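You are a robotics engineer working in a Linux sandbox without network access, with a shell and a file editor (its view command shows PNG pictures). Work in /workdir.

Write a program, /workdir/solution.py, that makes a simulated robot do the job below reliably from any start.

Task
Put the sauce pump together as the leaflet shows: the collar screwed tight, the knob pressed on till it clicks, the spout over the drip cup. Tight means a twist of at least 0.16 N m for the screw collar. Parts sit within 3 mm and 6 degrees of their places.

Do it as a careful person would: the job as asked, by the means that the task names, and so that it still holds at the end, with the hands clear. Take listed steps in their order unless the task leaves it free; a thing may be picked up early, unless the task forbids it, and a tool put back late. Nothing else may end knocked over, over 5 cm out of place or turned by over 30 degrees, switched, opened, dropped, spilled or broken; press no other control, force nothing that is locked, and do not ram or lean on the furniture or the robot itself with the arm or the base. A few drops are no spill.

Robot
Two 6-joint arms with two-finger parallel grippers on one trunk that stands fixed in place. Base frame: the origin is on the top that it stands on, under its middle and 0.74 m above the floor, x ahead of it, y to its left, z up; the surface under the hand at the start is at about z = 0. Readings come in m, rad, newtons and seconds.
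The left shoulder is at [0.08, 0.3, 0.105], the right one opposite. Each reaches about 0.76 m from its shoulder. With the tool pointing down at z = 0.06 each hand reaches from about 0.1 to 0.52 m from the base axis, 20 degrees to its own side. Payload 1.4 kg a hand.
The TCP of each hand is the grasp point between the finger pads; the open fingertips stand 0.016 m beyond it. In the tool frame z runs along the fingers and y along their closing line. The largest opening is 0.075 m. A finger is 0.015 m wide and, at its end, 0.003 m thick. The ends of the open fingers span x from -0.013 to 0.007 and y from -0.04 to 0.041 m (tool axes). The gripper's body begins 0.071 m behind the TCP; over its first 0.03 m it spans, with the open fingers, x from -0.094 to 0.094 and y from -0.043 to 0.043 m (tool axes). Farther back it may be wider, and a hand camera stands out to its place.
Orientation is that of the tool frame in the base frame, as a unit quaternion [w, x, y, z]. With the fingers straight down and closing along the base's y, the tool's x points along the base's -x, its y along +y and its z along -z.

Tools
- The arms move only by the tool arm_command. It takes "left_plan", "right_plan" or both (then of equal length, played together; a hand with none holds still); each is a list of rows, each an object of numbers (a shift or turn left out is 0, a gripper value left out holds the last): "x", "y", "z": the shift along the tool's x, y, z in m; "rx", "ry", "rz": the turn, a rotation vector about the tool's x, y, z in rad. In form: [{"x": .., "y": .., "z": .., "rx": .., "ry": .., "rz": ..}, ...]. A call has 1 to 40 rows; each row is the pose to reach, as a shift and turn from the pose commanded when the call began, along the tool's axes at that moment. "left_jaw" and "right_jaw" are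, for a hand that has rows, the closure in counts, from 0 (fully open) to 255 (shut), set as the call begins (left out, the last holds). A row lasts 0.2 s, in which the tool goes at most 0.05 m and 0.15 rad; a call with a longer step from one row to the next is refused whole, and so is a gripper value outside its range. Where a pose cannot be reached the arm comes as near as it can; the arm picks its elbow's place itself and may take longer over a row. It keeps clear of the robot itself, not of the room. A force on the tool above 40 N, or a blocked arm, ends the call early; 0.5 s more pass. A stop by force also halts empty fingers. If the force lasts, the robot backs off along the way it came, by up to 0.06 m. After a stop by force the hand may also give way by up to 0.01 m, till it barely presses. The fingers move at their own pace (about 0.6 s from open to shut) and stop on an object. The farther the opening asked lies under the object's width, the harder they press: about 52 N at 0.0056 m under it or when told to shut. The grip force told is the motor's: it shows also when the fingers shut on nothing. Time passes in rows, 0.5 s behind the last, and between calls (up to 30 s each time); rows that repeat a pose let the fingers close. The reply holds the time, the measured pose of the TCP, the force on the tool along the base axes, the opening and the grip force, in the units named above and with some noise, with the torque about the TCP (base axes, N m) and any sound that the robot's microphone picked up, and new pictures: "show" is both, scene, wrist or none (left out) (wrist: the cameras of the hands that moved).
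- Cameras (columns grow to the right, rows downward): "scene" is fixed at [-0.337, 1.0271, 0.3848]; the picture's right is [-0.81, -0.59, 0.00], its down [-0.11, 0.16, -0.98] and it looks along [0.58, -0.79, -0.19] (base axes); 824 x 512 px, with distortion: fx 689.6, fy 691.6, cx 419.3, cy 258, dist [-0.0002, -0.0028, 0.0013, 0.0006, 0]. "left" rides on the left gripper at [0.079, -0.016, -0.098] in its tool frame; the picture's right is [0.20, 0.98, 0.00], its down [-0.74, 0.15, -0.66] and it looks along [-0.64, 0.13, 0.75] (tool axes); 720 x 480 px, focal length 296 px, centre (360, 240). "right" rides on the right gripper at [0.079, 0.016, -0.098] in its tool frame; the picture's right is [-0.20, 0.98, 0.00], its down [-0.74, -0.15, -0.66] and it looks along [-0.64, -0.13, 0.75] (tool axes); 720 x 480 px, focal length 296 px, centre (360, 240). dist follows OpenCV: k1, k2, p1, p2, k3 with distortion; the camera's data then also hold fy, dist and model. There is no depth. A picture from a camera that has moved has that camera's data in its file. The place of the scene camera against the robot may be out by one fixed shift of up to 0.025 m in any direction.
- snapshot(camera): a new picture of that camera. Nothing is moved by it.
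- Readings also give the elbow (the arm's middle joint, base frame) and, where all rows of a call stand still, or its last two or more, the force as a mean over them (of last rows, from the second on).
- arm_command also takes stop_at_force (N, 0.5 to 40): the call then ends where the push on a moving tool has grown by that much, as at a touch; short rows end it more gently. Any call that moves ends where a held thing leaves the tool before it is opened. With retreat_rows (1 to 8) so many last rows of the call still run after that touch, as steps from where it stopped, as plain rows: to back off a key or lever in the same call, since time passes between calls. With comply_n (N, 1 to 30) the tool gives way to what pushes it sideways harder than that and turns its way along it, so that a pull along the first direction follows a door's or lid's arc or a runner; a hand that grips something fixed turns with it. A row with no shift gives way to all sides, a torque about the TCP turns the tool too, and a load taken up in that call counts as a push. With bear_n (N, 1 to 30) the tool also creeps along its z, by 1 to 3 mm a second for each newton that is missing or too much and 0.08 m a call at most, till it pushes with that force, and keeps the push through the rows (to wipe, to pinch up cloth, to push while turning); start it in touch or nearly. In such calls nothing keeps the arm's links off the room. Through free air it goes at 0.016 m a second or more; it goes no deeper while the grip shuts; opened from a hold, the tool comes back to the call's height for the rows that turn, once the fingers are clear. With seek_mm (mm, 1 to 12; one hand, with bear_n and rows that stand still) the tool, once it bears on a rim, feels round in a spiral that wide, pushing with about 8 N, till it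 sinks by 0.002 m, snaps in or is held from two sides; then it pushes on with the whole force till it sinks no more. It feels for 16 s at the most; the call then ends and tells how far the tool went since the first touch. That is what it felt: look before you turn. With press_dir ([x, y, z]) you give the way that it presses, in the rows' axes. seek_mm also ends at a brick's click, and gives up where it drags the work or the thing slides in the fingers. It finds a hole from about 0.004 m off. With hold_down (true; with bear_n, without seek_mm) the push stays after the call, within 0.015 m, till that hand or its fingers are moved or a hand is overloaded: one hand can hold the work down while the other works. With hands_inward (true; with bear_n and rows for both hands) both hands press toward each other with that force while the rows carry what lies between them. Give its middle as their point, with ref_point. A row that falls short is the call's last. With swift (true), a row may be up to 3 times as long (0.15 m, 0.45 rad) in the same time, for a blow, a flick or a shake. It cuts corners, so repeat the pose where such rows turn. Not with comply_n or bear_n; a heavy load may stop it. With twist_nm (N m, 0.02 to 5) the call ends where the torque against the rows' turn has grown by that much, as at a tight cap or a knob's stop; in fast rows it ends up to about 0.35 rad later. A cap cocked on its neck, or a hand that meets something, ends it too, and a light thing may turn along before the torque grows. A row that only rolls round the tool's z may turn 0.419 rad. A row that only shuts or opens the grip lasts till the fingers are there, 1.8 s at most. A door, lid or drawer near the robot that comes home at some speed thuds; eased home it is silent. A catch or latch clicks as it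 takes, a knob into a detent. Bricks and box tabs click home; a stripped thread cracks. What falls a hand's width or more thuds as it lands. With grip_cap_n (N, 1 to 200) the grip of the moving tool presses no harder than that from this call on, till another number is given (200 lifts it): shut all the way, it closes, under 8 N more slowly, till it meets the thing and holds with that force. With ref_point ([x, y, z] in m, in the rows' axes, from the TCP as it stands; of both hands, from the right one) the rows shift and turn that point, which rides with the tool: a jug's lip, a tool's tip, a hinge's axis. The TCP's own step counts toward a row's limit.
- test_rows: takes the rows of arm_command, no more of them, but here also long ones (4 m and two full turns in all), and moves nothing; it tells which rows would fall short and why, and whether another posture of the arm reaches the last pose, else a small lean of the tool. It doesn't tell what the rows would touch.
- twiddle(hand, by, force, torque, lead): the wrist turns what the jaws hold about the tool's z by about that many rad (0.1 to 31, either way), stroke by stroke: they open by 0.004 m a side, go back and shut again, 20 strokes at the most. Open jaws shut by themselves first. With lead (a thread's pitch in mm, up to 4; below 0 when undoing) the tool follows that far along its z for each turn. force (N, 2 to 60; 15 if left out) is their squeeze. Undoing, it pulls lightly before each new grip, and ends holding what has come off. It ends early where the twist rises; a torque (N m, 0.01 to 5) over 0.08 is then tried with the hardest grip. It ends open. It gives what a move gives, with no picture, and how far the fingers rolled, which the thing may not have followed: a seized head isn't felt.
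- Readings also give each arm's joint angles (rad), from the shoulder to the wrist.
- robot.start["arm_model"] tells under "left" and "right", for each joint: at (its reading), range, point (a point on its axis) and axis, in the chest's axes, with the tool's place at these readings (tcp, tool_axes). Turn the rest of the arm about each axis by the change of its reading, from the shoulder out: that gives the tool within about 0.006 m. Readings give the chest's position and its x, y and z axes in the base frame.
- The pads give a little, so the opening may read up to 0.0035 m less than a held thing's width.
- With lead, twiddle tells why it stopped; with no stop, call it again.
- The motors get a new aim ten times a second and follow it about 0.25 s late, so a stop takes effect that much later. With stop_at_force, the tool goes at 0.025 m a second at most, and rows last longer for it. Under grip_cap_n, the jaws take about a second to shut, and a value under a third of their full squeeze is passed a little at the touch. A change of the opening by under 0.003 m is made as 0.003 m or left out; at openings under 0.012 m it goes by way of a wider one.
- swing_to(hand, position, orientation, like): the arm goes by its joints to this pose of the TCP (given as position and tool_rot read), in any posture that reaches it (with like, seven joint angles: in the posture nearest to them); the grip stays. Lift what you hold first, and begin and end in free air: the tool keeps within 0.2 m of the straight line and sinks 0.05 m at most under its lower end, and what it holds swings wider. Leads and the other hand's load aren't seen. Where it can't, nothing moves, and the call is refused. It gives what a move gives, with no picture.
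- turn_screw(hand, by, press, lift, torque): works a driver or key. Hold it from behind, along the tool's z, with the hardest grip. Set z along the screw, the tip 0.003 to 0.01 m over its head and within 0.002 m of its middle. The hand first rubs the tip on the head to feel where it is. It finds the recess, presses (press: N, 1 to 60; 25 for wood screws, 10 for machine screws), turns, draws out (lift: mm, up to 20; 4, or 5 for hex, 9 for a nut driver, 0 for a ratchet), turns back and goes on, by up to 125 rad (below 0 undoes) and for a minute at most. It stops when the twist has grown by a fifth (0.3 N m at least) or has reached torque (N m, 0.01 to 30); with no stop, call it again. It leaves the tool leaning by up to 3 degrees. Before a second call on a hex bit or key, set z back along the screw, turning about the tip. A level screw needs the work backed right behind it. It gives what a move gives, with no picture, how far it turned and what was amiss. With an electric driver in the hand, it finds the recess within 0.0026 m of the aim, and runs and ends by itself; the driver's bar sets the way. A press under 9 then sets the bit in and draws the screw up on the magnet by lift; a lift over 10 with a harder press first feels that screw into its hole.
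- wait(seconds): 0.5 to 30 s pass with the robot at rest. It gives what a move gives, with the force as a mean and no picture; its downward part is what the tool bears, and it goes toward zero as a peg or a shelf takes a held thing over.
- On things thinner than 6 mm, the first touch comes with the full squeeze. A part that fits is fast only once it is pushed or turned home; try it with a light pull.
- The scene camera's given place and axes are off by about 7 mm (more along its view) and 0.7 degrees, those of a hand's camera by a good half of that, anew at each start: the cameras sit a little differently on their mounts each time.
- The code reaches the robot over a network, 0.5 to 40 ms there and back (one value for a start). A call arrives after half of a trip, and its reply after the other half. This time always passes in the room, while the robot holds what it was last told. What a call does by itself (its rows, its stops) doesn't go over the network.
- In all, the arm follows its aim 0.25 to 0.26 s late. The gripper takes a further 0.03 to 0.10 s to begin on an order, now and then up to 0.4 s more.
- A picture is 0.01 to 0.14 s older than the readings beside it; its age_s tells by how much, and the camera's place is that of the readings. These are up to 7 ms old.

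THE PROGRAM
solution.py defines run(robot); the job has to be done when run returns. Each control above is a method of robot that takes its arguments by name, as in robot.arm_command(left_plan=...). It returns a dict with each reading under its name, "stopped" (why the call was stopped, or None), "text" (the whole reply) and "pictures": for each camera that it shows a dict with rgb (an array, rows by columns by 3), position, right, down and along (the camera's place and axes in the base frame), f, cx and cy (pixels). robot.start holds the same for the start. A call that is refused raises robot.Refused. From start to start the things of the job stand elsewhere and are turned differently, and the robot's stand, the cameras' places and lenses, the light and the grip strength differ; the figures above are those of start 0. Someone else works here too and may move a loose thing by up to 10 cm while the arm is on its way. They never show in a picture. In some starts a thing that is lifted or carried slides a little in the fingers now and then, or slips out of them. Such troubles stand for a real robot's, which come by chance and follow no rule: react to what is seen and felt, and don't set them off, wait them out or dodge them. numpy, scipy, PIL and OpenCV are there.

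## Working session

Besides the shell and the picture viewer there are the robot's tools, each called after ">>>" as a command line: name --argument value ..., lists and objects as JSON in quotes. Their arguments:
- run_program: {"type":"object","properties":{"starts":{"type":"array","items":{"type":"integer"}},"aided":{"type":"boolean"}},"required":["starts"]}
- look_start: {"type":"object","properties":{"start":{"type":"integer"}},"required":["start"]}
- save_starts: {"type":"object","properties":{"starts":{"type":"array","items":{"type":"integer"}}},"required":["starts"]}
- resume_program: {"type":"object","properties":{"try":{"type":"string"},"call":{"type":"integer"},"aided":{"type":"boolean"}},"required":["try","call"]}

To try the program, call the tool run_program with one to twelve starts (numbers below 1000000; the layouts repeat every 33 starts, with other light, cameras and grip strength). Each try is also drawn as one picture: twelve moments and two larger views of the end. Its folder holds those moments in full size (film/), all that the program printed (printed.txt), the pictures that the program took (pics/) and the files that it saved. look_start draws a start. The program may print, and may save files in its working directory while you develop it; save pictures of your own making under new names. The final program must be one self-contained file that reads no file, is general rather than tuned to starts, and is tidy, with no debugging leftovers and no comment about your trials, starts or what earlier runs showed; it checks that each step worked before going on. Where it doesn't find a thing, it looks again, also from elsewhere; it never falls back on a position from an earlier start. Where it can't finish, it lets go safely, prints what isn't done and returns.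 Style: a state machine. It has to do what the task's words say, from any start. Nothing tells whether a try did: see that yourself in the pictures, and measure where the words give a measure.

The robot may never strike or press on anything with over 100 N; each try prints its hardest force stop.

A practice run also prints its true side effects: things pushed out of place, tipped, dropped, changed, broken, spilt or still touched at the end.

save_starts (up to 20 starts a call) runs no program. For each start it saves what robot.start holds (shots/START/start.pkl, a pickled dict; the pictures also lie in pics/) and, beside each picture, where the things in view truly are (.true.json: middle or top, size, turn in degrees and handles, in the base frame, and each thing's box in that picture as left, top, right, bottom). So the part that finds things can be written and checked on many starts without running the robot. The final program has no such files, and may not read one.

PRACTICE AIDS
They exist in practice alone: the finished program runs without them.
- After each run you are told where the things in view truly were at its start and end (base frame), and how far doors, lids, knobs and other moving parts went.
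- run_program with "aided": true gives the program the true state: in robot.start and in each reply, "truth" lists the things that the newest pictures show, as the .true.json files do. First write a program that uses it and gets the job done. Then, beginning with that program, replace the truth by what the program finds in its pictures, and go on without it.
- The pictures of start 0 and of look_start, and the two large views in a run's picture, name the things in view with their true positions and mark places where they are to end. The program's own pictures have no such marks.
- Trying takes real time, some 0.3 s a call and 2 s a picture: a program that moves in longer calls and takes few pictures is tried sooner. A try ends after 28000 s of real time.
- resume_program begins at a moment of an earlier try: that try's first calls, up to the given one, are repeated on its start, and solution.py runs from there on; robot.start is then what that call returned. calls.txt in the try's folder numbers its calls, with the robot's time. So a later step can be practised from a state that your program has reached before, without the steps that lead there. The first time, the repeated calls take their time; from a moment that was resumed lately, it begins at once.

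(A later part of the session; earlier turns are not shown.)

```bash
cd /workdir/dev; cat src/f_search.py src/i_planner.py
```

```text
# ---------------------------------------------------------------------------
# Search: pictures vote, on level sheets over the table, for edges and colours.
# ---------------------------------------------------------------------------

CELL = 3 * MM
LEVEL = 4 * MM
BINS = 8
FARTHEST = 0.68
TRUNK = trunk_shape()


def direction_bin(ways):
    return np.rint(np.arctan2(ways[..., 1], ways[..., 0]) * (BINS / np.pi)).astype(int) % BINS


def resting_doubt(place, shift=4.0, yaw=4.0):
    """How well a thing that rests on a flat top is known, along its own axes."""
    back = np.kron(np.eye(2), place[:3, :3].T)
    rolling = spread(0, [0, 0, 6 * (place[2, 2] < 0.9)])
    return back @ spread([shift, shift, 0.3], [0.2, 0.2, yaw]) @ back.T + rolling


@functools.lru_cache(maxsize=None)
def template(kind, rest_number):
    """The level edges of a thing at rest that show from above: points, directions and weights."""
    shape, rest = kind.shape, kind.rests[rest_number]
    eyes = moved(inverse(rest), np.array([(np.cos(a), np.sin(a), 1.3) for a in np.arange(8) * np.pi / 4 + 0.2]))
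    weights = np.mean([there & (shape.material(points, eye) < shape.slacks)
                       for eye in eyes for points, there in [shape.outline(eye)]], axis=0)
    points, ways = moved(rest, shape.outline(eyes.mean(0))[0]), shape.tangents @ rest[:3, :3].T
    keep = np.flatnonzero((np.abs(ways[:, 2]) < 0.2) & (weights > 0.2) & (points[:, 2] < 0.18))
    keep = keep[::len(keep) // 90 + 1]
    return points[keep], ways[keep], weights[keep] / weights[keep].sum()


class View:
    """A picture without the things that are known to be in it."""

    def __init__(self, picture, placed_shapes):
        self.picture, self.camera = picture, picture.camera()
        self.free = (picture.hand == 0).astype(np.uint8)
        self.blot(placed_shapes)

    def blot(self, placed_shapes):
        for shape, place in placed_shapes:
            if shape is KINDS["holder"].shape:
                mask = np.zeros_like(self.free)
                columns, rows = Edges(self.picture, self.camera, shape, place, []).pixels.astype(int).T
                mask[rows, columns] = 1
            else:
                mask = self.picture.cover(self.camera, [(shape, place)])
            self.free[cv2.dilate(mask, np.ones((7, 7), np.uint8)) > 0] = 0

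    def edges(self):
        pixels, ways = self.picture.edge_pixels
        keep = self.free[pixels[:, 1], pixels[:, 0]] > 0
        return pixels[keep], ways[keep]

    def showing(self, colour):
        if colour in ("printed", "wiry"):
            mask, (columns, rows) = np.zeros(self.free.shape, np.float32), self.edges()[0].T
            mask[rows, columns] = 1
            return np.uint8(100 * np.clip(cv2.GaussianBlur(mask, (0, 0), 4.5) * 7 - 0.5, 0, 1))
        return np.uint8(self.picture.colours == COLOURS.index(colour)) * 100

    def crossings(self, shape, place):
        """How many edges run across a round thing between its two ends."""
        (pixels, ways), local = self.edges(), moved(inverse(self.camera) @ place, np.array([shape.low, shape.high]) * EZ)
        inside = self.picture.cover(self.camera, [(shape, place)])[pixels[:, 1], pixels[:, 0]] > 0
        axis, width = unit(np.diff(self.picture.project(local), axis=0)[0]), 2 * shape.high[0] / local[:, 2].mean()
        return (np.abs(ways[inside] @ axis) < 0.75).sum() / (width * self.picture.focal)

    def sees(self, points):
        """How large and how whole some points are in the picture."""
        local = moved(inverse(self.camera), points)
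        pixels = self.picture.project(local)
        inside = (local[:, 2] > 0.05) & self.picture.inside(pixels)
        columns, rows = pixels[inside].astype(int).T
        return (self.picture.hand[rows, columns] == 0).sum() / len(points) / np.linalg.norm(local, axis=1).mean()


class Sheets:
    """A rectangle of the table, cut into cells."""

    def __init__(self, views, low, high):
        self.views, self.low = views, np.array(low)
        self.size = tuple(int(count) for count in np.ceil((np.array(high) - low) / CELL))
        self.x, self.y = np.meshgrid(*(np.float32(low[k] + CELL * np.arange(self.size[k])) for k in (0, 1)))

    def homography(self, view, z):
        """From cells at height z to pixels."""
        lens = np.array([[view.picture.focal, 0, view.picture.centre[0]],
                         [0, view.picture.focal, view.picture.centre[1]], [0, 0, 1]])
        cells = np.array([[CELL, 0, self.low[0]], [0, CELL, self.low[1]], [0, 0, z], [0, 0, 1]])
        return lens @ inverse(view.camera)[:3] @ cells

    def warped(self, view, z, image):
        return cv2.warpPerspective(image, self.homography(view, z), self.size,
                                   flags=cv2.INTER_NEAREST | cv2.WARP_INVERSE_MAP)

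    def seen(self, view, z):
        x, y, height = np.float32(view.camera[:3, 3] - z * EZ)
        ahead = np.float32(view.camera[:3, 2])
        near = (self.x - x) ** 2 + (self.y - y) ** 2 < min(FARTHEST ** 2 - height ** 2, (3 * max(height, 0)) ** 2)
        return self.warped(view, z, view.free) * (near & ((self.x - x) * ahead[0] + (self.y - y) * ahead[1]
                                                          > height * ahead[2]))

    def colour_votes(self, z, images):
        votes, count = np.zeros((2, *self.x.shape), np.float32)
        for view, image in zip(self.views, images):
            seen = self.seen(view, z)
            votes += self.warped(view, z, image) * seen
            count += seen
        return votes / (count + 0.7) / 100

    def edge_votes(self, z):
        """For each direction, how much more often than by chance an edge runs through each cell."""
        votes, count = np.zeros((BINS, *self.x.shape), np.uint8), np.zeros(self.x.shape, np.float32)
        for view in self.views:
            seen, (pixels, ways) = self.seen(view, z), view.edges()
            count += seen
            back = np.linalg.inv(self.homography(view, z))
            here, onward = (np.c_[p, np.ones(len(p))] @ back.T for p in (pixels, pixels + ways))
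            cells, ways = here[:, :2] / here[:, 2:], onward[:, :2] / onward[:, 2:] - here[:, :2] / here[:, 2:]
            keep = (here[:, 2] > 0) & ((cells >= 0) & (cells <= np.array(self.size) - 1)).all(1)
            (columns, rows), marks = np.rint(cells[keep]).astype(int).T, np.zeros_like(votes)
            for aside in (-0.13, 0.13):
                marks[direction_bin(ways[keep] @ about(EZ, aside)[:2, :2]), rows, columns] = 1
            votes += cv2.dilate(marks.reshape(-1, self.size[0]), np.ones((3, 3), np.uint8)).reshape(votes.shape) * seen
        votes = votes / (count + np.float32(0.7))
        chance = cv2.blur(votes.mean(0), (9, 9))
        return np.array([cv2.GaussianBlur(sheet - chance, (0, 0), 0.8) for sheet in votes])

    def guesses(self, kind, rest_number, floor):
        """The most likely poses of a thing on a top of some height, with their scores."""
        rest = kind.rests[rest_number]
        (points, ways, weights), core = template(kind, rest_number), moved(rest, kind.core)
        period = kind.period if rest is STANDING else 2 * np.pi
        turns = about(EZ, np.linspace(0, period, int(period * kind.shape.reach / (2 * CELL)) + 1, endpoint=False)
                      ) if period else np.eye(3)[None]
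        turns = turns[::len(turns) // 100 + 1]
        border = int(kind.shape.reach / CELL) + 25
        terms, images = [], [view.showing(kind.colour) for view in self.views]
        for level in np.unique(np.rint(points[:, 2] / LEVEL)):
            some = np.rint(points[:, 2] / LEVEL) == level
            terms.append((self.edge_votes(floor + points[some, 2].mean()), points[some], ways[some], weights[some]))
        for z in np.unique(core[:, 2].round(4)):
            some, share = core[:, 2].round(4) == z, 0.25 if kind.colour in ("grey", "pale") else 0.8
            votes = cv2.GaussianBlur(self.colour_votes(floor + z, images), (0, 0), 1.2)
            if kind.colour == "wiry":
                _, labels, stats, _ = cv2.connectedComponentsWithStats(np.uint8(votes > 0.25))
                votes[(labels > 0) & (stats[labels, 2:4].max(2) * CELL > 5 * kind.shape.reach)] = -0.2
            terms.append((votes[None], core[some], core[some], np.full(some.sum(), share / len(core))))
        terms = [(np.pad(np.int8(votes * 100), ((0, 0), (border, border), (border, border))), *others)
                 for votes, *others in terms]
        best, best_turn = np.full(self.x.shape, -1, np.float32), np.zeros(self.x.shape, np.uint8)
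        for number, rotation in enumerate(turns):
            score = np.zeros(self.x.shape, np.float32)
            for votes, spots, directions, shares in terms:
                cells = np.rint((spots @ rotation.T)[:, :2] / CELL).astype(int) + border
                for (i, j), k, share in zip(cells, direction_bin(directions @ rotation.T) % len(votes), shares):
                    score += votes[k, j:j + self.size[1], i:i + self.size[0]] * np.float32(share / 100)
            best_turn[score > best] = number
            best = np.maximum(best, score)
        rows, columns = np.nonzero((best == cv2.dilate(best, np.ones((9, 9), np.uint8))) & (best > 0.1))
        order = np.argsort(-best[rows, columns])[:60]
        return [(best[j, i], pose((self.x[j, i], self.y[j, i], floor), turns[best_turn[j, i]]) @ rest)
                for j, i in zip(rows[order], columns[order])]


class Search:
    """Finds things in a set of pictures and tells the belief."""

    def __init__(self, belief, pictures):
        self.belief = belief
        known = [(body.shape, body.world()) for body in belief.known()]
        self.views = [View(picture, known) for picture in pictures]

    def floor_at(self, point):
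        """The known thing whose flat top lies under a point, if any, and that top's height."""
        for body in self.belief.known():
            x, y, _ = moved(inverse(body.world()), point[None])[0]
            for width, length, middle, z in body.kind.decks:
                if abs(x) < width / 2 and abs(y - middle) < length / 2:
                    return body, body.world()[2, 3] + z
        return None, 0.0

    def plausible(self, middle):
        """A thing is neither in the robot nor in or behind the leaflet."""
        leaflet = self.belief.bodies["leaflet"]
        behind = leaflet.known() and moved(inverse(leaflet.world()), middle)[0, 1] > 0.07
        feet = [np.linalg.norm((middle[0] - arm.chain.root)[:2]) for arm in self.belief.arms.values()]
        return not behind and TRUNK.distance(middle)[0] > 0 and min(feet) > 0.05

    def guesses(self, body, low, high):
        """Poses worth a closer look, each with its carrier and its doubt."""
        holder, found = self.belief.bodies["holder"], [[] for _ in body.rests()]
        if body.name == "spout" and holder.known():
            yield [(holder, upright(*SOCKET, yaw), spread([1.5, 1.5, 1], [2.5, 2.5, 9]))
                   for yaw in np.arange(0, 360, 18) * DEG]
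        areas = [(None, 0.0, low, high)]
        for other in self.belief.known():
            if len(other.kind.decks) and body.shape.reach < 0.06:
                corners = moved(other.world(), other.shape.hulls[0])[:, :2]
                if (corners.max(0) > low).all() and (corners.min(0) < high).all():
                    areas.append((other, other.world()[2, 3] + other.kind.decks[0, 3],
                                  corners.min(0) - 0.04, corners.max(0) + 0.04))
        for (under, floor, *corners), number in itertools.product(areas, range(len(body.rests()))):
            for score, place in Sheets(self.views, *corners).guesses(body.kind, number, floor):
                middle = moved(place, body.shape.middle[None])
                if self.floor_at(middle[0])[0] is under and self.plausible(middle):
                    found[number].append((score, place))
        found = [each for some in found for each in sorted(some, key=lambda each: -each[0])[:6]]
        least = 0.5 * max([score for score, _ in found], default=0)
        spins = np.arange(0, 90, 15) if body.name == "barrel" else np.array([0, 180] if len(body.kind.decks) else [0])
        yield [(None, place, resting_doubt(place)) for score, first in found if score > least
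               for place in first @ pose(rotation=about(EZ, spins * DEG))]

    def merit(self, body, views):
        """How well a thing fits the pictures that show it best; the belief learns from them."""
        points = moved(body.world(), body.shape.points[::len(body.shape.points) // 20])
        sights = np.array([view.sees(points) for view in self.views])
        chosen = [self.views[k] for k in np.argsort(-sights)[:views] if sights[k] > 0.4 * sights.max() > 0]
        fits = [self.belief.review(view.picture, body) for view in chosen]
        merit = sum(fit.count * fit.quality for fit in fits) / (sum(fit.count for fit in fits) + 10)
        if body.kind.colour == "wiry" and chosen:
            merit *= np.clip(np.mean([view.crossings(body.shape, body.world()) for view in chosen]) / 4, 0, 1.3)
        return merit

    def find(self, body, middle, reach):
        """Whether the thing is found within some reach of a place on the table."""
        low, high = np.maximum(middle - reach, (-0.02, -0.85)), np.minimum(middle + reach, (0.8, 0.85))
        body.carrier = body.pose = None
        before = self.belief.saved()
        for guesses in self.guesses(body, low, high):
            for views, kept in ((2, 3), (6, 1)):
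                merits = []
                for guess in guesses:
                    self.belief.put(body, *guess)
                    merits.append(self.merit(body, views))
                    self.belief.restore(before)
                order = np.argsort(merits)[::-1][:kept]
                guesses, merits = [guesses[k] for k in order], [merits[k] for k in order]
            if guesses and merits[0] > good_quality(body.name):
                self.belief.put(body, *guesses[0])
                self.merit(body, 8)
                for view in self.views:
                    view.camera = view.picture.camera()
                    view.blot([(body.shape, body.world())])
                return True
        return False


PAD = pose(8 * MM * EZ)
SLIDES = np.array([PAD @ pose((x * MM, 0, z * MM), about(EY, angle * DEG)) @ inverse(PAD)
                   for x in range(-20, 21, 2) for z in range(-14, 29, 2) for angle in range(-33, 34, 3)])
PAD_POINTS = np.array([(x, 0, z) for x in (-5, 5) for z in (-12, -2, 6, 14)]) * MM
IN_FINGERS = spread([1.5, 0.3, 1.5], [1, 2.5, 1.5])


def slid_poses(picture, body):
    """Poses to which a held part may have slid between the pads, by the edges near its outline."""
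    shape, view = body.detail or body.shape, inverse(picture.arm.true_mount())
    eye = inverse(view @ body.pose)[:3, 3]
    points, there = shape.outline(eye)
    keep = np.flatnonzero(there & (shape.material(points, eye) < shape.slacks))
    keep = keep[::len(keep) // 100 + 1]
< truncated lines 268-364 >
... y in (-20, 0, 20) for z in (65, 88)], (90,), 58, (0,), cost=0.5)),
    Step("lid", "jar", (0, 0, 92), [8], (0, 2, 3.5, 5), 40, holds([(0, 0, 11)], ACROSS, 58, (10, 11.5, 13))),
    Step("barrel", "lid", (0, 22, -72), [86, 10], (0, 3, 5, 6.5), 50,
         holds([(0, 0, 89)], range(0, 90, 15), 48, (10, 11.5, 13))),
    Step("ball", "barrel", (0, 0, 3), [101], (101, 103), 20, holds([(0, 0, 8)], ROUND, 15.6, (9.5, 11, 12.5))),
    Step("spring", "barrel", (0, 0, 5), [99], (56, 62, 68, 74, 81), 15,
         holds([(0, 0, 50), (0, 0, 40)], ROUND, 22.6, (0, 6, 10))
         + holds([(0, 0, 50), (0, 0, 31)], ROUND, 22.6, (3, 7), SLANTS, cost=0.3)),
    Step("plunger", "barrel", (0, 0, 67.4), [36.6], (3, 8, 14), 40,
         holds([(0, 0, 70), (0, 0, 60), (0, 0, 50)], ROUND, 10, (0,))
         + holds([(0, 0, 62), (0, 0, 45)], ROUND, 10, (10, 12.5), SLANTS, cost=1), play=(0.4, 1.5, 2, 0.1)),
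    Step("collar", "barrel", (0, 0, 93.7), [58.7, 46], (0,), 50, holds([(0, 0, 11)], ROUND, 42, (8, 9.5, 11)),
         rest=8.8, over_rod=True, play=(0.3, 0.4, 0.3, 1.2)),
    Step("ring", "collar", (0, 0, 18.2), [40.5], (0, 10, 20), 20,
         holds([(0, 0, 7.5)], ROUND, 25.8, (10, 11.5, 13)), over_rod=True),
    Step("knob", "plunger", (0, 0, 73.1), [11.9], (0,), 50, holds([(0, 0, 18.5)], ROUND, 39.6), rest=2, over_rod=True,
         play=(0.4, 3, 1, 0.1)),
    Step("spout", "lid", (0, -34, -72), [86, 10], (0,), 50,
         holds([(0, 0, 108)], range(0, 360, 15), 12, (0, 5), np.arange(0, 76, 7.5))
         + holds([(0, 0, 108)], (0, 180), 12, (8, 11), SLANTS, cost=1)
         + holds([(0, -16, 132), (0, -34, 132)], ACROSS, 12, (0,), np.arange(-45, 46, 15), range(-45, 46, 15), 0.5)),
]


def spun(tool, place, angles):
    """A tool pose turned about the vertical through a place."""
    axis = pose(place[:3, 3])
    return axis @ pose(rotation=about(EZ, angles)) @ inverse(axis) @ tool


def spare(width):
    """How wide the fingers open round a part."""
    return min(width + 22 * MM, WIDEST)


class Plan:
    """One carry: the hand, its grip on the part, and the part's twin pose that it takes hold of."""

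    def __init__(self, cost, arm, grip, width, twin, relay=None):
        self.cost, self.arm, self.grip, self.width, self.twin, self.relay = cost, arm, grip, width, twin, relay

    def like(self, other):
        turned = step_between(self.twin @ self.grip, other.twin @ other.grip)[3:]
        return self.arm is other.arm and np.linalg.norm(turned) < 20 * DEG


class Goal:
    """Where a carried part is to go. Heights count from its seat there, as in a step."""

    def __init__(self, carrier, seat, twin, gates=(0.0,), drop=0.0, rest=0.0, rod=None):
        self.carrier, self.seat, self.twin, self.rod = carrier, seat, twin, rod
        self.gates, self.floor, self.bears = np.array(gates), max(drop, rest), drop <= rest
        self.aside, self.askew = np.zeros(3), 0.0
        if rod:
            self.gates += self.tip()[2] - self.home()[2, 3] - gates[0]

    def tip(self):
        return moved(self.rod.world(), ROD_TIP[None])[0]

    def home(self):
        return self.seat if self.carrier is None else self.carrier.world() @ self.seat

    def height(self, part):
        return (part.world() @ inverse(self.twin))[2, 3] - self.home()[2, 3]

    def place(self, height):
        """The part's pose at some height; near the tip of a leaning rod, it is over that tip."""
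        home = self.home()
        rotation = about(EZ, self.askew) @ (about(EZ, yaw_of(home)) if self.rod else home[:3, :3])
        place = pose(home[:3, 3] + height * EZ, rotation) @ self.twin
        if self.rod:
            share = np.clip(1 + (height - self.gates[-1] + 6 * MM) / 0.02, 0, 1)
            place[:2, 3] += share * (self.tip() - place[:3, 3])[:2]
        return shifted(place, self.aside)


class Planner:
    def __init__(self, belief, room):
        self.belief, self.room, self.bodies = belief, room, belief.bodies

    def seat(self, step):
        return self.bodies[step.carrier].world() @ step.seat

    def assembly(self):
        return [body for body in self.belief.known() if body.name == "base" or body.rests_on(self.bodies["base"])]

    def rise(self, step, place):
        """How far a part must go straight up from a place to come free."""
        holder, over_seat = self.bodies["holder"], place[:3, 3] - self.seat(step)[:3, 3]
        if np.linalg.norm(over_seat[:2]) < 0.012:
            return max(step.gates[0] + HOVER - over_seat[2], 0.01)
        x, y, _ = (inverse(holder.world()) @ place)[:3, 3] if holder.known() else (1, 1, 1)
        return (62 if step.name == "spout" else 30 if abs(x) < 0.11 and abs(y) < 0.04 else 18) * MM

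    def hidden(self, body, place, eyes):
        """For each eye, the share of a part at some place that other things hide."""
        points = np.tile(moved(place, body.kind.core), (len(eyes), 1))
        material = np.zeros(len(points))
        for other in self.belief.known():
            back = inverse(other.world())
            if other is not body and other.shape.distance(moved(back, points[:1]))[0] < 0.12:
                material += other.shape.material(moved(back, points), moved(back, eyes).repeat(len(body.kind.core), 0))
        return (material > MM).reshape(len(eyes), -1).mean(1)

    def prices(self, arm, body, grips, widths, places, rise, near, exact=True):
        """What it costs to hold a part with each grip at each place, to come and go, and to lift it."""
        tools = places[None] @ grips[:, None]
        q = arm.joints_for(np.array([tools, shifted(tools, rise / 2 * EZ), shifted(tools, rise * EZ),
                                     tools @ pose(-STANDOFF / 2 * EZ), tools @ pose(-STANDOFF * EZ)]))
        room = arm.ease(q).min(0)
        prices = np.where(room > 0.025, 3 * np.clip(1 - room / 0.15, 0, 1) ** 2, np.inf)
        prices += np.nan_to_num(0.1 * q[0, ..., 5] ** 2 + 0.5 * (q[0, ..., 4] - np.pi / 2) ** 2
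                                + 1.5 * np.clip(1.2 - q[0, ..., 2], 0, 1))
        for width in np.unique(widths) if exact else ():
            i, j = np.nonzero(np.isfinite(prices) & (widths == width)[:, None])
            for stage, opening in ((0, spare(width)), (0, width), (1, width), (2, width), (3, spare(width)),
                                   (4, spare(width))):
                if len(i):
                    close, far = self.room.clearances(arm, q[stage, i, j], opening, None, near, [body], alone=True)
                    price = np.where((close > MM) & (far > 4 * MM), 0.8 * np.clip(1 - far / 0.02, 0, 1) ** 2
                                     + 0.15 * np.clip(1 - close / 0.004, 0, 1), np.inf)
                    prices[i, j] += price
                    i, j = i[np.isfinite(price)], j[np.isfinite(price)]
        return prices

    def fitting(self, arm, step):
        """The grips in which the hand does not meet the part amiss, with their widths and costs."""
        fine, shape = np.ones(len(step.grips), bool), KINDS[step.name].shape
        for width in np.unique(step.widths):
            for opening, back in ((width + 3 * MM, 0), (spare(width), STANDOFF / 3), (spare(width), STANDOFF / 1.5)):
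                balls, some = self.room.hand_balls(arm, opening), np.flatnonzero(step.widths == width)
                centres = moved(step.grips[some], balls[:, :3] - back * EZ)
                fine[some] &= self.room.gap(centres, balls[:, 3], shape, np.eye(4)) > 0.7 * MM
        return step.grips[fine], step.widths[fine], step.costs[fine]

    def resting(self, arm, step, grips, widths, place, exact=True, rise=None):
        """The prices of holding a part that rests at a place, for each grip and twin."""
        body, places = self.bodies[step.name], place @ step.twins
        near = [each for each in self.belief.known() if each.name == "holder"]
        near += self.assembly() if body.rests_on(self.bodies["base"]) else []
        prices = self.prices(arm, body, grips, widths, places, rise or self.rise(step, place), near, exact)
        i, j = np.nonzero(np.isfinite(prices))
        for back in (0, STANDOFF) if exact and len(i) else ():
            prices[i, j] += 1.5 * self.hidden(body, place, (places[j] @ grips[i] @ shifted(arm.mount, -back * EZ))[:, :3, 3])
        return prices

    def seating(self, arm, step, grips, widths):
        """The prices of putting a part in, for each grip, twin and drop."""
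        places, near = self.seat(step) @ step.twins, self.assembly()
        return np.stack([self.prices(arm, self.bodies[step.name], grips, widths, shifted(places, drop * EZ),
                                     step.gates[0] + HOVER + 8 * MM - drop, near) + 30 * (drop - step.drops[0])
                         for drop in step.drops], axis=2)

    def relays(self, step, ends):
        """Places to put a part down: free spots or the spout's socket, those first that suit some sets of grips."""
        body, holder = self.bodies[step.name], self.bodies["holder"]
        yaws = np.arange(0, body.kind.period or 1e-3, 30 * DEG)
        if body.name == "spout":
            places = [holder.world() @ upright(*SOCKET, yaw) for yaw in yaws if holder.known()]
        else:
            spots = np.array(list(itertools.product(np.arange(0.11, 0.46, 0.03), np.arange(-0.42, 0.43, 0.03), [0.005])))
            things = [(each.shape, each.world()) for each in self.belief.known() if each is not body]
            gaps = np.min([self.room.gap(spots[:, None], np.zeros(1), *thing)
                           for thing in things + [(TRUNK, np.eye(4))]], axis=0)
            radius = np.linalg.norm(np.concatenate(body.shape.hulls)[:, :2], axis=1).max()
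            places = [upright(x, y, 0, yaw) @ rest for x, y, _ in spots[gaps > radius + 0.025]
                      for rest in body.kind.rests[:1 + (body.name == "spring")] for yaw in (yaws if rest is STANDING else np.arange(4) * np.pi / 4)]
        places = [places[k] for k in np.random.default_rng(0).permutation(len(places))[:200]]
        roughs = [sum(min(map(min, self.via(step, place, holders, False))) for holders in ends) for place in places]
        return [places[k] for k in np.argsort(roughs)[:60] if np.isfinite(roughs[k])]

    def via(self, step, place, holders, exact=True):
        return [costs + self.resting(arm, step, grips, widths, place, exact).min(1)
                for arm, grips, widths, costs, *_ in holders]

    def plans(self, step):
        """The ways to bring a part on: straight to its seat, or else by way of a relay."""
        takes, puts, plans, relays = [], [], [], []
        for arm in self.belief.arms.values():
            grips, widths, costs = self.fitting(arm, step)
            take = self.resting(arm, step, grips, widths, self.bodies[step.name].world())
            put = self.seating(arm, step, grips, widths).min((1, 2))
            plans += self.best(arm, step, grips, widths, take + (costs + put)[:, None])
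            for holders, prices in ((takes, take.min(1)), (puts, put)):
                some = [k for k in np.argsort(costs + prices)[:40] if np.isfinite(prices[k])]
                if some:
                    holders.append((arm, grips[some], widths[some], (costs + prices)[some], take[some].argmin(1)))
        if takes and puts and min([plan.cost for plan in plans], default=np.inf) > 4:
            for place in self.relays(step, (takes, puts)):
                for (arm, grips, widths, _, twins), prices in zip(takes, self.via(step, place, takes)):
                    k = prices.argmin()
                    cost = prices[k] + (min(map(min, self.via(step, place, puts))) if np.isfinite(prices[k]) else 0)
                    if np.isfinite(cost):
                        relays.append(Plan(cost + 2.5, arm, grips[k], widths[k], step.twins[twins[k]], place))
                if len(relays) >= 10:
                    break
        return plans + relays

    @staticmethod
    def best(arm, step, grips, widths, prices):
        """The plans with the lowest of some prices for each grip and twin."""
        pairs = zip(*np.unravel_index(np.argsort(prices, axis=None)[:80], prices.shape))
        return [Plan(prices[k, j], arm, grips[k], widths[k], step.twins[j]) for k, j in pairs if np.isfinite(prices[k, j])]

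    def fastenings(self, step):
        """The ways to take hold of a part that is on its seat but not yet fast: the more upright, the better."""
        plans = []
        for arm in self.belief.arms.values():
            grips, widths, costs = self.fitting(arm, step)
            prices = self.resting(arm, step, grips, widths, self.seat(step), rise=step.rest + HOVER)
            plans += self.best(arm, step, grips, widths, prices + (costs + 20 * (1 + grips[:, 2, 2]))[:, None])
        return plans

    def sweep(self, arm, body, opening):
        """How far the hand can turn about a seated part's axis: clockwise (below zero) and back."""
        angles = np.arange(-240, 241, 5) * DEG
        q = arm.joints_for(spun(arm.world(), body.world(), angles))
        fine = arm.ease(q) > min(0.06, arm.ease(arm.joints()) - 0.01)
        fine[fine] = self.room.clearances(arm, q[fine], opening, near=self.assembly())[1] > 8 * MM
        return (angles[~fine & (angles < 0)].max(initial=angles[0]) + 5 * DEG,
                angles[~fine & (angles > 0)].min(initial=angles[-1]) - 5 * DEG)

    def spot(self, arm, step, plan):
        """Where the part in a hand can be put down."""
        holders = [(arm, inverse(self.bodies[step.name].pose)[None], np.array([plan.width]), np.zeros(1))]
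        for place in self.relays(step, [holders]):
            if self.via(step, place, holders)[0][0] < 2.5:
                return place
        return None

    def goals(self, arm, step, plan):
        """Where the part in a hand may go from there, the best first."""
        grips, widths = inverse(self.bodies[step.name].pose)[None], np.array([plan.width])
        planned, found = (plan.twin @ plan.grip)[None], []
        rod = self.bodies["plunger"] if step.over_rod else None
        for extra, grips in ((0, grips), (20, planned)):
            if plan.relay is None:
                prices = self.seating(arm, step, grips, widths)[0]
                found += [(prices[k, j] + extra, Goal(self.bodies[step.carrier], step.seat, step.twins[k], step.gates,
                                                      step.drops[j], step.rest, rod))
                          for k, j in zip(*np.nonzero(np.isfinite(prices)))]
            else:
                prices = self.resting(arm, step, grips, widths, plan.relay)[0]
                holder = self.bodies["holder"] if step.name == "spout" else None
                seat = plan.relay if holder is None else inverse(holder.world()) @ plan.relay
                found += [(prices[k] + extra, Goal(holder, seat, step.twins[k], [0.05 if holder else 0.0]))
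                          for k in np.flatnonzero(np.isfinite(prices))]
        return [goal for _, goal in sorted(found, key=lambda each: each[0])]
```

```bash
cd /workdir/dev; sed -n 255,310p src/f_search.py; echo -------; sed -n 1,58p src/i_planner.py
```

```text
SLIDES = np.array([PAD @ pose((x * MM, 0, z * MM), about(EY, angle * DEG)) @ inverse(PAD)
                   for x in range(-20, 21, 2) for z in range(-14, 29, 2) for angle in range(-33, 34, 3)])
PAD_POINTS = np.array([(x, 0, z) for x in (-5, 5) for z in (-12, -2, 6, 14)]) * MM
IN_FINGERS = spread([1.5, 0.3, 1.5], [1, 2.5, 1.5])


def slid_poses(picture, body):
    """Poses to which a held part may have slid between the pads, by the edges near its outline."""
    shape, view = body.detail or body.shape, inverse(picture.arm.true_mount())
    eye = inverse(view @ body.pose)[:3, 3]
    points, there = shape.outline(eye)
    keep = np.flatnonzero(there & (shape.material(points, eye) < shape.slacks))
    keep = keep[::len(keep) // 100 + 1]
    marks, (spots, ways) = np.zeros((BINS, *picture.hand.shape), np.uint8), picture.edge_pixels
    for aside in (-0.13, 0.13):
        marks[direction_bin(ways @ about(EZ, aside)[:2, :2]), spots[:, 1], spots[:, 0]] = 100
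    marks = np.array([cv2.GaussianBlur(cv2.dilate(sheet, np.ones((4, 4), np.uint8)), (0, 0), 1.5) for sheet in marks])
    votes = np.pad((marks - cv2.blur(marks.mean(0), (15, 15)) - 15) * (picture.hand == 0), ((0, 0), (1, 1), (1, 1)))
    places = SLIDES @ body.pose
    pads = moved(inverse(places), PAD_POINTS + (picture.opening / 2 - 1.5 * MM) * EY)
    places = places[np.min([shape.distance(pads[:, k]) for k in range(len(PAD_POINTS))], axis=0) < 1.5 * MM]
    places = np.r_[body.pose[None], places]
    pixels, onward = (picture.project(moved(np.float32(view @ places), np.float32(each[keep])))
                      for each in (points, points + MM * shape.tangents))
    columns, rows = np.moveaxis(np.clip(pixels + 1.5, 0, picture.size + 1).astype(int), -1, 0)
    scores, found = votes[direction_bin(onward - pixels), rows, columns].sum(1), []
    for _ in range(5):
        found.append(places[scores.argmax()])
        scores[np.abs(pixels - pixels[scores.argmax()]).mean((1, 2)) < 3] = -np.inf
    return found


def colour_step(picture, body, place):
    """How sharply the colour of a held part ends at the outline that it has in some pose."""
    if body.kind.colour not in ("red", "yellow", "black"):
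        return 0.0
    mask = picture.cover(picture.arm.true_mount(), [(body.shape, place)])
    grown, shrunk = (change(mask, np.ones((7, 7), np.uint8)) for change in (cv2.dilate, cv2.erode))
    shown, free = picture.colours == COLOURS.index(body.kind.colour), picture.hand == 0
    inside, outside = (shown[band & free].sum() / ((band & free).sum() + 30) for band in (mask > shrunk, grown > mask))
    return inside - outside


def rival_pose(picture, body):
    """The pose of a held part that fits a picture best, the merit of its believed pose, and that of the best."""
    screens, mount = picture.arm.pieces(picture.opening), picture.arm.true_mount()
    starts = [(body.pose, IN_FINGERS / 25)] + [(place, IN_FINGERS) for place in [body.pose] + slid_poses(picture, body)]
    fits = [Fit(picture, mount, body.detail or body.shape, place, screens, carried(place, doubt)) for place, doubt in starts]
    places = [nudged(place, fit.step) for (place, _), fit in zip(starts, fits)]
    ends = np.array([body.shape.low, body.shape.high]) * ([1, 1, 1] if body.kind.period else EZ)
    gaps = np.linalg.norm(moved(np.array(places), ends) - moved(body.pose, ends), axis=2).max(1)
    merits = np.array([fit.quality * fit.count / (max(fit.count, (fit.count + fits[0].count) / 2) + 20)
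                       + 0.3 * colour_step(picture, body, place) for fit, place in zip(fits, places)]) - 1.5 * gaps
    return places[merits.argmax()], merits[0], merits.max()


-------
# ---------------------------------------------------------------------------
# Planner: which hand takes a part, and how, so that it can also put it in.
# ---------------------------------------------------------------------------

HOVER = 6 * MM
STANDOFF = 45 * MM
ROD_TIP = 85 * MM * EZ
ROUND = (0,)
ACROSS = (90, 270)
SLANTS = (-90, -75, -60, -45, 45, 60, 75, 90)


def holds(points, azimuths, width, depths=(0, 4, 7, 10), tilts=np.arange(-45, 61, 7.5), leans=(0,), cost=0.0):
    """Ways to hold a part: the tool's pose on it, the width between the pads, and a cost.

    The pads meet the part at a point that lies some depth beyond the TCP.
    """
    found = []
    for point, azimuth, depth, tilt, lean in itertools.product(points, azimuths, depths, tilts, leans):
        rotation = about(EY, lean * DEG) @ tool_rotation(azimuth * DEG, tilt * DEG)
        price = cost + 0.6 * (depth / 10) ** 2 + ((tilt - 5) / 35) ** 2 + (lean / 35) ** 2
        found.append((pose((np.array(point) - depth * rotation[:, 2]) * MM, rotation), width * MM, price))
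    return found


class Step:
    """One step of the leaflet. Lengths are in millimetres; heights count from the part's seat.

    seat: where the part ends on its carrier. gates: the heights at which it meets a narrow opening.
    drops: the heights at which the hand may let go. rest: the height at which it first bears.
    over_rod: it is threaded over the plunger's rod, whose tip is the first gate.
    play: the spread of its seated pose, sideways and up (mm), in tilt and in yaw (degrees).
    """

    def __init__(self, name, carrier, seat, gates, drops, squeeze, ways, rest=0.0, over_rod=False,
                 play=(0.7, 0.4, 0.4, 1.2)):
        self.name, self.carrier, self.over_rod, self.squeeze = name, carrier, over_rod, squeeze
        self.seat, self.rest = pose(np.array(seat) * MM), rest * MM
        self.play = spread(np.take(play, [0, 0, 1]), np.take(play, [2, 2, 3]))
        self.gates, self.drops = np.array(gates) * MM, np.array(drops) * MM
        self.grips, self.widths, self.costs = (np.array(column) for column in zip(*ways))
        period = KINDS[name].period or 15 * DEG
        self.twins = pose(rotation=about(EZ, np.arange(round(2 * np.pi / period)) * period))
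        if name == "spring":
            self.twins = np.r_[self.twins, self.twins @ pose((0, 0, 0.062), about(EX, np.pi))]


STEPS = [
    Step("cup", "base", (0, -66.7, 12.8), [5.4], (0, 1.5), 30,
         holds([(0, 0, 15)], (90,), 58, (8, 10, 12)) + holds([(0, 0, 15)], (0,), 49.6, (8, 11), cost=0.3)
         + holds([(0, -12, 15), (0, 12, 15)], (90,), 58, (8, 11), cost=0.8)),
    Step("jar", "base", (0, 30, 12.8), [24.2], (0,), 30,
         holds([(0, 0, 80)], (90,), 58, (0,))
         + holds([(0, y, z) for y in (-20, 0, 20) for z in (65, 88)], (90,), 58, (0,), cost=0.5)),
    Step("lid", "jar", (0, 0, 92), [8], (0, 2, 3.5, 5), 40, holds([(0, 0, 11)], ACROSS, 58, (10, 11.5, 13))),
    Step("barrel", "lid", (0, 22, -72), [86, 10], (0, 3, 5, 6.5), 50,
         holds([(0, 0, 89)], range(0, 90, 15), 48, (10, 11.5, 13))),
    Step("ball", "barrel", (0, 0, 3), [101], (101, 103), 20, holds([(0, 0, 8)], ROUND, 15.6, (9.5, 11, 12.5))),
```

```bash
cd /workdir/dev; cat src/j_hands.py
```

```text
# ---------------------------------------------------------------------------
# Hands: travelling, looking, and bringing the tool to a pose by eye.
# ---------------------------------------------------------------------------

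BACK_OFF = np.array([6, 7, 9, 12, 8, 12]) * 1e-3
NO_WRENCH = np.zeros(6)
EMPTY = 3 * MM
WARINESS = 0.62
LOOKOUTS = [(bearing, *ring, roll) for bearing in range(-90, 91, 12) for roll in (-90, -45, 0, 45, 90)
            for ring in ((0.22, 0.225, 18), (0.25, 0.27, 28), (0.31, 0.23, 23), (0.36, 0.26, 32), (0.43, 0.24, 35))]
PARKS = [(bearing, *ring) for bearing in range(-30, 91, 10) for ring in ((0.2, 0.26, 27), (0.27, 0.28, 31))]


def push(force, point):
    """The wrench of a force that acts at a point."""
    return np.r_[force, np.cross(point, force)]


class Hands:
    def __init__(self, robot):
        self.belief = Belief(robot.start)
        self.driver, self.room = Driver(robot, self.belief), Room(self.belief)
        self.picture, self.wariness = None, WARINESS
        self.lenses = {arm: Picture(robot.start["pictures"][side], arm) for side, arm in self.belief.arms.items()}

    def clear(self, arm, postures, opening, least):
        """Which postures are in easy reach and at some distance from everything."""
        fine = arm.ease(postures) > 0.03
        fine[fine] = self.room.clearances(arm, postures[fine], opening, self.belief.held(arm)).min(0) > least
        return fine

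    def travel(self, arm, goal, opening=None, back_off=None):
        """Go to a posture by a clear way, if need be by way of a small step back from it."""
        if arm.room(goal) < 0:
            raise NoWay("out of reach")
        ending = [] if back_off is None else [goal]
        routes = self.room.routes(arm, goal + back_off if ending else goal, max(arm.opening, opening or 0))
        for route in itertools.islice(routes, 6):
            if self.driver.allows(arm, route + ending):
                self.driver.follow(arm, route + ending, pause=bool(ending), opening=opening)
                return
        raise NoWay("no clear way")

    def slide(self, arm, tool, wrench=None, speed=0.03, **options):
        """Bring the tool straight to a pose."""
        count = int(np.linalg.norm(step_between(arm.world(), tool) * [1, 1, 1, 0.1, 0.1, 0.1]) / 0.008) + 1
        self.driver.follow(arm, arm.joints_for(between(arm.world(), tool, count)), speed / 0.21, wrench, **options)

    def rise(self, arm):
        """Leave a place about which nothing is known, upward and leaning outward as the height needs."""
        tool = arm.world()
        across = about(EZ, outward(arm, tool[:3, 3]))[:, 1]
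        tools = [pose(tool[:3, 3] + up * EZ, turn(-lean * DEG * across) @ tool[:3, :3])
                 for up, lean in ((0.025, 3), (0.05, 9), (0.085, 17), (0.12, 25))]
        self.driver.follow(arm, arm.joints_for(np.array(tools)))
        self.driver.pin(arm)

    def shift(self, arm, way, speed=0.05, lean=0.0, **options):
        """Shift the tool straight along a way, as far as the arm can follow. It may lean outward for that."""
        start, postures = arm.world(), []
        across, least = about(EZ, outward(arm, start[:3, 3]))[:, 1], min(0.01, arm.room(arm.joints()) - 0.003)
        for part in np.arange(1, 13) / 12:
            q = arm.joints_for(pose(start[:3, 3] + part * way, about(across, -np.linspace(0, part * lean, 9)) @ start[:3, :3]))
            if not (arm.room(q) > least).any():
                break
            postures.append(q[np.argmax(arm.room(q) > least)])
        if postures:
            self.driver.follow(arm, postures, speed / 0.21, **options)

    def back_out(self, arm):
        """Draw the open fingers back along themselves or else, if the robot will not, upward."""
        try:
            self.shift(arm, -STANDOFF * arm.world()[:3, 2], lean=20 * DEG)
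        except Stopped:
            self.shift(arm, STANDOFF * EZ, lean=20 * DEG)
        self.driver.pin(arm)

    def open(self, arm, width):
        """Open the fingers round a part of some width, without wedging them."""
        self.driver.stay(arm, 3, opening=spare(width))
        if arm.opening < spare(width) - 4 * MM:
            self.driver.stay(arm, 3)
        if arm.opening < spare(width) - 4 * MM:
            self.driver.stay(arm, 3, opening=max(arm.opening - 4 * MM, width + 3 * MM))

    def make_way(self, arm, tool):
        """Park the other arm where it is well clear of this one's work at some pose."""
        other, q = self.belief.other(arm), arm.joints_for(tool)
        if arm.room(q) < 0:
            raise NoWay("out of reach")
        centres, radii = self.room.balls(arm, self.room.raised(arm, q)[::4], WIDEST)
        parks = np.array([other.joints()] + [ring_posture(other, *park) for park in PARKS])
        parks = parks[np.r_[True, self.clear(other, parks[1:], other.opening, MARGIN)]]
        gaps = np.array([apart(centres, radii, *self.room.balls(other, q[None], other.opening), 9 * MM).min()
                         for q in parks])
        merits = np.minimum(gaps, 0.1) - 0.01 * np.abs(parks - parks[0]).max(1) + 0.015 * (np.arange(len(parks)) == 0)
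        if merits.argmax():
            self.travel(other, parks[merits.argmax()])

    def park(self, arm):
        """Draw a hand back to a place near its own foot that is well clear of all things."""
        parks = np.array([ring_posture(arm, *park) for park in PARKS])
        parks = parks[self.clear(arm, parks, arm.opening, MARGIN)]
        places = np.array([middle_of(body) for body in self.belief.known() if body.name != "leaflet"]).reshape(-1, 3)
        gaps = np.linalg.norm(arm.tool_at(parks)[:, None, :3, 3] - places, axis=2).min(1, initial=0.25)
        for k in np.argsort(0.02 * np.abs(parks - arm.joints()).max(1) - gaps)[:5]:
            with contextlib.suppress(NoWay):
                return self.travel(arm, parks[k])

    def sights(self, arm, postures, points):
        """How much of some points the camera would see from each posture."""
        lens, local = self.lenses[arm], moved(inverse(arm.camera_at(postures)), points)
        pixels = lens.project(local)
        columns, rows = np.moveaxis(np.clip(pixels, 0, lens.size - 1).astype(int), -1, 0)
        return ((local[..., 2] > 0.05) & lens.inside(pixels, 15) & (lens.hand[rows, columns] == 0)).mean(1)

    def look(self, arm, *wanted):
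        """Take a picture and learn from the things near by; the wanted ones may have moved. Tells how all fit."""
        load, fits = self.belief.held(arm), {}
        if load is not None and arm.opening < EMPTY:
            raise Trouble("it has slipped out of the fingers")
        self.picture, eye = self.driver.picture(arm), arm.camera_at(arm.joints())[:3, 3]
        if load is None and arm.opening > WIDEST - MM:
            self.belief.observe_fingers(self.picture)
        for body in sorted(self.belief.known(), key=lambda each: (each is not load, -each.shape.reach)):
            if body is load:
                self.belief.loosen(body, carried(body.pose, IN_FINGERS / 100))
                fits[body] = self.belief.fit(self.picture, body)
            elif body in wanted and not body.fast:
                leeway = resting_doubt(body.world(), 6, 6) if body.carrier is None else spread([2, 2, 4], 3)
                fits[body] = self.belief.fit(self.picture, body, leeway)
            elif body.name != "leaflet" and np.linalg.norm(middle_of(body) - eye) < 0.33:
                fits[body] = self.belief.fit(self.picture, body)
        self.last = " ".join(f"{b.name[:3]}{f.quality:.2f}/{f.count:.0f}" for b, f in fits.items() if f.count)  # dbg
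        return fits

    def missing(self):
        """The loose things that have twice not been where they were thought to be."""
        return [body for body in self.belief.known() if body.carrier is None and body.misses >= 2]

    def watch(self, arm, body):
        """Look, and make sure that a thing, its loose neighbours and the load are where they are thought to be."""
        root, load = body.root(), self.belief.held(arm)
        fits = self.look(arm, body)
        if root is not load and not any(fit.good for each, fit in fits.items() if each.root() is root):
            root.misses = 2
        if self.missing():
            raise Trouble(f"the {self.missing()[0].name} is not where it was")
        for each in dict.fromkeys((body, load)):
            if each and each.kind.mark and not isinstance(each.carrier, Body) and fits[each].count >= 12:
                if self.belief.find_turn(self.picture, each):
                    fit = self.belief.fit(self.picture, each)
                    self.last += f" turn {fit.quality:.2f}/{fit.count:.0f} {yaw_of(each.world()) / DEG:.0f} v{each.turn_votes.max():.0f}"  # dbg
        if load is not None and self.wariness > 0:
            _, own, best = rival_pose(self.picture, load)
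            self.last += f" hold {own:.2f}/{best:.2f}"  # dbg
            if own < self.wariness * best:
                print("   ", self.last)  # dbg
                raise Trouble("it seems to have slid in the fingers")

    def examine(self, arm):
        """Find how the load lies in the fingers, from pictures whose backgrounds differ and so drop out."""
        load, pictures = self.belief.held(arm), []
        postures = np.array([ring_posture(arm, *lookout) for lookout in LOOKOUTS if lookout[-1] == 0])
        postures = postures[self.clear(arm, postures, arm.opening, 0.035)]
        for q in sorted(postures, key=lambda each: np.abs(each - arm.joints()).sum()):
            if len(pictures) < 3 and all(abs(q[0] - arm.offsets[0] - each.reading[0]) > 0.3 for each in pictures):
                with contextlib.suppress(NoWay):
                    self.travel(arm, q)
                    pictures.append(self.driver.picture(arm))
        if pictures:
            pictures[-1].rgb = np.median([each.rgb for each in pictures], axis=0).astype(np.uint8)
            place, own, best = rival_pose(pictures[-1], load)
            print(f"   examined {own:.2f}/{best:.2f}", step_between(np.eye(4), place @ inverse(load.pose)) / np.repeat([MM, DEG], 3))  # dbg
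            if best > 1.15 * own + 0.03:
                load.pose = place
                self.belief.loosen(load, carried(place, IN_FINGERS / 9))
            else:
                self.wariness -= 0.25

    def look_round(self, place, reach, count, *wanted):
        """Look from several sides at what lies round a place; gives the fits after each picture."""
        points = np.array([place + reach * np.array([*way, 0]) for way in itertools.product((-0.7, 0, 0.7), repeat=2)])
        options, been = [], []
        for arm in self.belief.arms.values():
            if self.belief.held(arm) is None:
                postures = np.array([ring_posture(arm, *lookout) for lookout in LOOKOUTS])
                postures = postures[self.clear(arm, postures, arm.opening, MARGIN)]
                eyes = arm.camera_at(postures)[:, :3, 3]
                merits = self.sights(arm, postures, points) / np.linalg.norm(eyes - place, axis=1)
                options += zip(merits, itertools.repeat(arm), postures, eyes)
        for merit, arm, q, eye in sorted(options, key=lambda option: -option[0])[:150]:
            if len(been) < count and merit > 0 and all(np.linalg.norm(eye - other) > 0.07 for other in been):
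                with contextlib.suppress(NoWay):
                    self.travel(arm, q)
                    been.append(eye)
                    yield self.look(arm, *wanted)

    def look_down(self, arm, point):
        """Look at a point from straight above. Tells whether the hand can get there."""
        heading = outward(arm, point)
        rotations = np.array([tool_rotation(heading + aside * DEG, tilt * DEG) @ about(EX, lean * DEG) @ about(EZ, roll * DEG)
                              for aside, tilt, lean, roll in itertools.product(
                                  (-20, 0, 20), (5, 15, 25), (-30, -15, 0, 15, 30), (-110, -90, -70, 70, 90, 110))])
        postures = np.concatenate([arm.joints_for(pose((*point[:2], z) - rotations @ arm.mount[:3, 3], rotations))
                                   for z in (0.25, 0.28, 0.31)])
        postures = postures[self.clear(arm, postures, arm.opening, 0.015)]
        postures = postures[self.sights(arm, postures, point + 0.02 * np.r_[np.eye(3), -np.eye(3)]) == 1]
        for q in sorted(postures, key=lambda each: np.abs(each - arm.joints()).sum())[:6]:
            with contextlib.suppress(NoWay):
                self.travel(arm, q)
                self.look(arm)
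                return True
        return False

    def colours_in(self, barrel):
        """The share of each colour in the barrel's mouth, looked into from above by either hand."""
        for arm in sorted(self.belief.arms.values(), key=lambda each: each is not self.picture.arm):
            if self.look_down(arm, barrel.world()[:3, 3]):
                mouth = self.picture.cover(arm.camera_at(arm.joints()), [(MOUTH, barrel.world())]) > 0
                return {colour: (self.picture.colours[mouth] == k).mean() for k, colour in enumerate(COLOURS)}
        return None

    @staticmethod
    def back_off(arm, tool, way):
        """A small step of each joint, against the way it turns when the tool goes on from a pose."""
        change = arm.joints_for(shifted(tool, 0.01 * way)) - arm.joints_for(tool)
        return -np.where(np.abs(change) > 1e-3, np.sign(change), 1) * BACK_OFF

    def come_near(self, arm, tool, way, opening, body, above=0.0):
        """Go to a safe posture near a tool pose, with the hand over some height and a thing in sight."""
        goal, width = arm.joints_for(tool), opening or arm.opening
        postures = np.r_[self.room.raised(arm, goal),
                         arm.joints_for(np.array([shifted(tool, -back * way) for back in (0.015, 0.03, 0.05, 0.08)]))]
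        postures = postures[self.clear(arm, postures, width, 8 * MM)]
        if not len(postures):
            raise NoWay("no room to come near")
        gaps = self.room.clearances(arm, postures, width, self.belief.held(arm)).min(0)
        tools = arm.tool_at(postures)
        costs = (np.linalg.norm(tools[:, :3, 3] - tool[:3, 3], axis=1) + 0.1 * np.abs(postures - goal).max(1)
                 + 12 * (MARGIN - gaps).clip(0) + 3 * (above - tools[:, 2, 3]).clip(0)
                 - 0.2 * self.sights(arm, postures, moved(body.world(), body.kind.core)))
        for k in np.argsort(costs)[:4]:
            with contextlib.suppress(NoWay):
                return self.travel(arm, postures[k], opening, self.back_off(arm, tool, way))
        raise NoWay("no clear way")

    def align(self, arm, goal, way, body, tolerance):
        """Bring the tool to goal(), which may change with each look at a thing, ready to go on along a way.

        Each joint arrives turning as it will go on, so that its friction is the same each time.
        """
        back_off = self.back_off(arm, goal(), way)
        for attempt in range(7):
            q = arm.joints_for(goal())
            if np.abs(q - arm.joints()).max() > 0.08:
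                self.travel(arm, q, back_off=back_off)
            else:
                self.driver.follow(arm, [q + back_off, q], pause=True)
            self.watch(arm, body)
            point = body.pose[:3, 3] if body.carrier is arm else np.zeros(3)
            miss = moved(arm.world(), point[None])[0] - moved(goal(), point[None])[0]
            aside, askew = np.linalg.norm(np.cross(miss, way)), np.linalg.norm(step_between(arm.world(), goal())[3:])
            print(f"   align {miss / MM} {askew / DEG:.1f}", self.last)  # dbg
            if max(aside / tolerance, askew / (1.2 * DEG)) < 1 + attempt / 4:
                return
            if attempt > 1 and aside > 6 * MM:
                raise Trouble("the hand does not get there")
```

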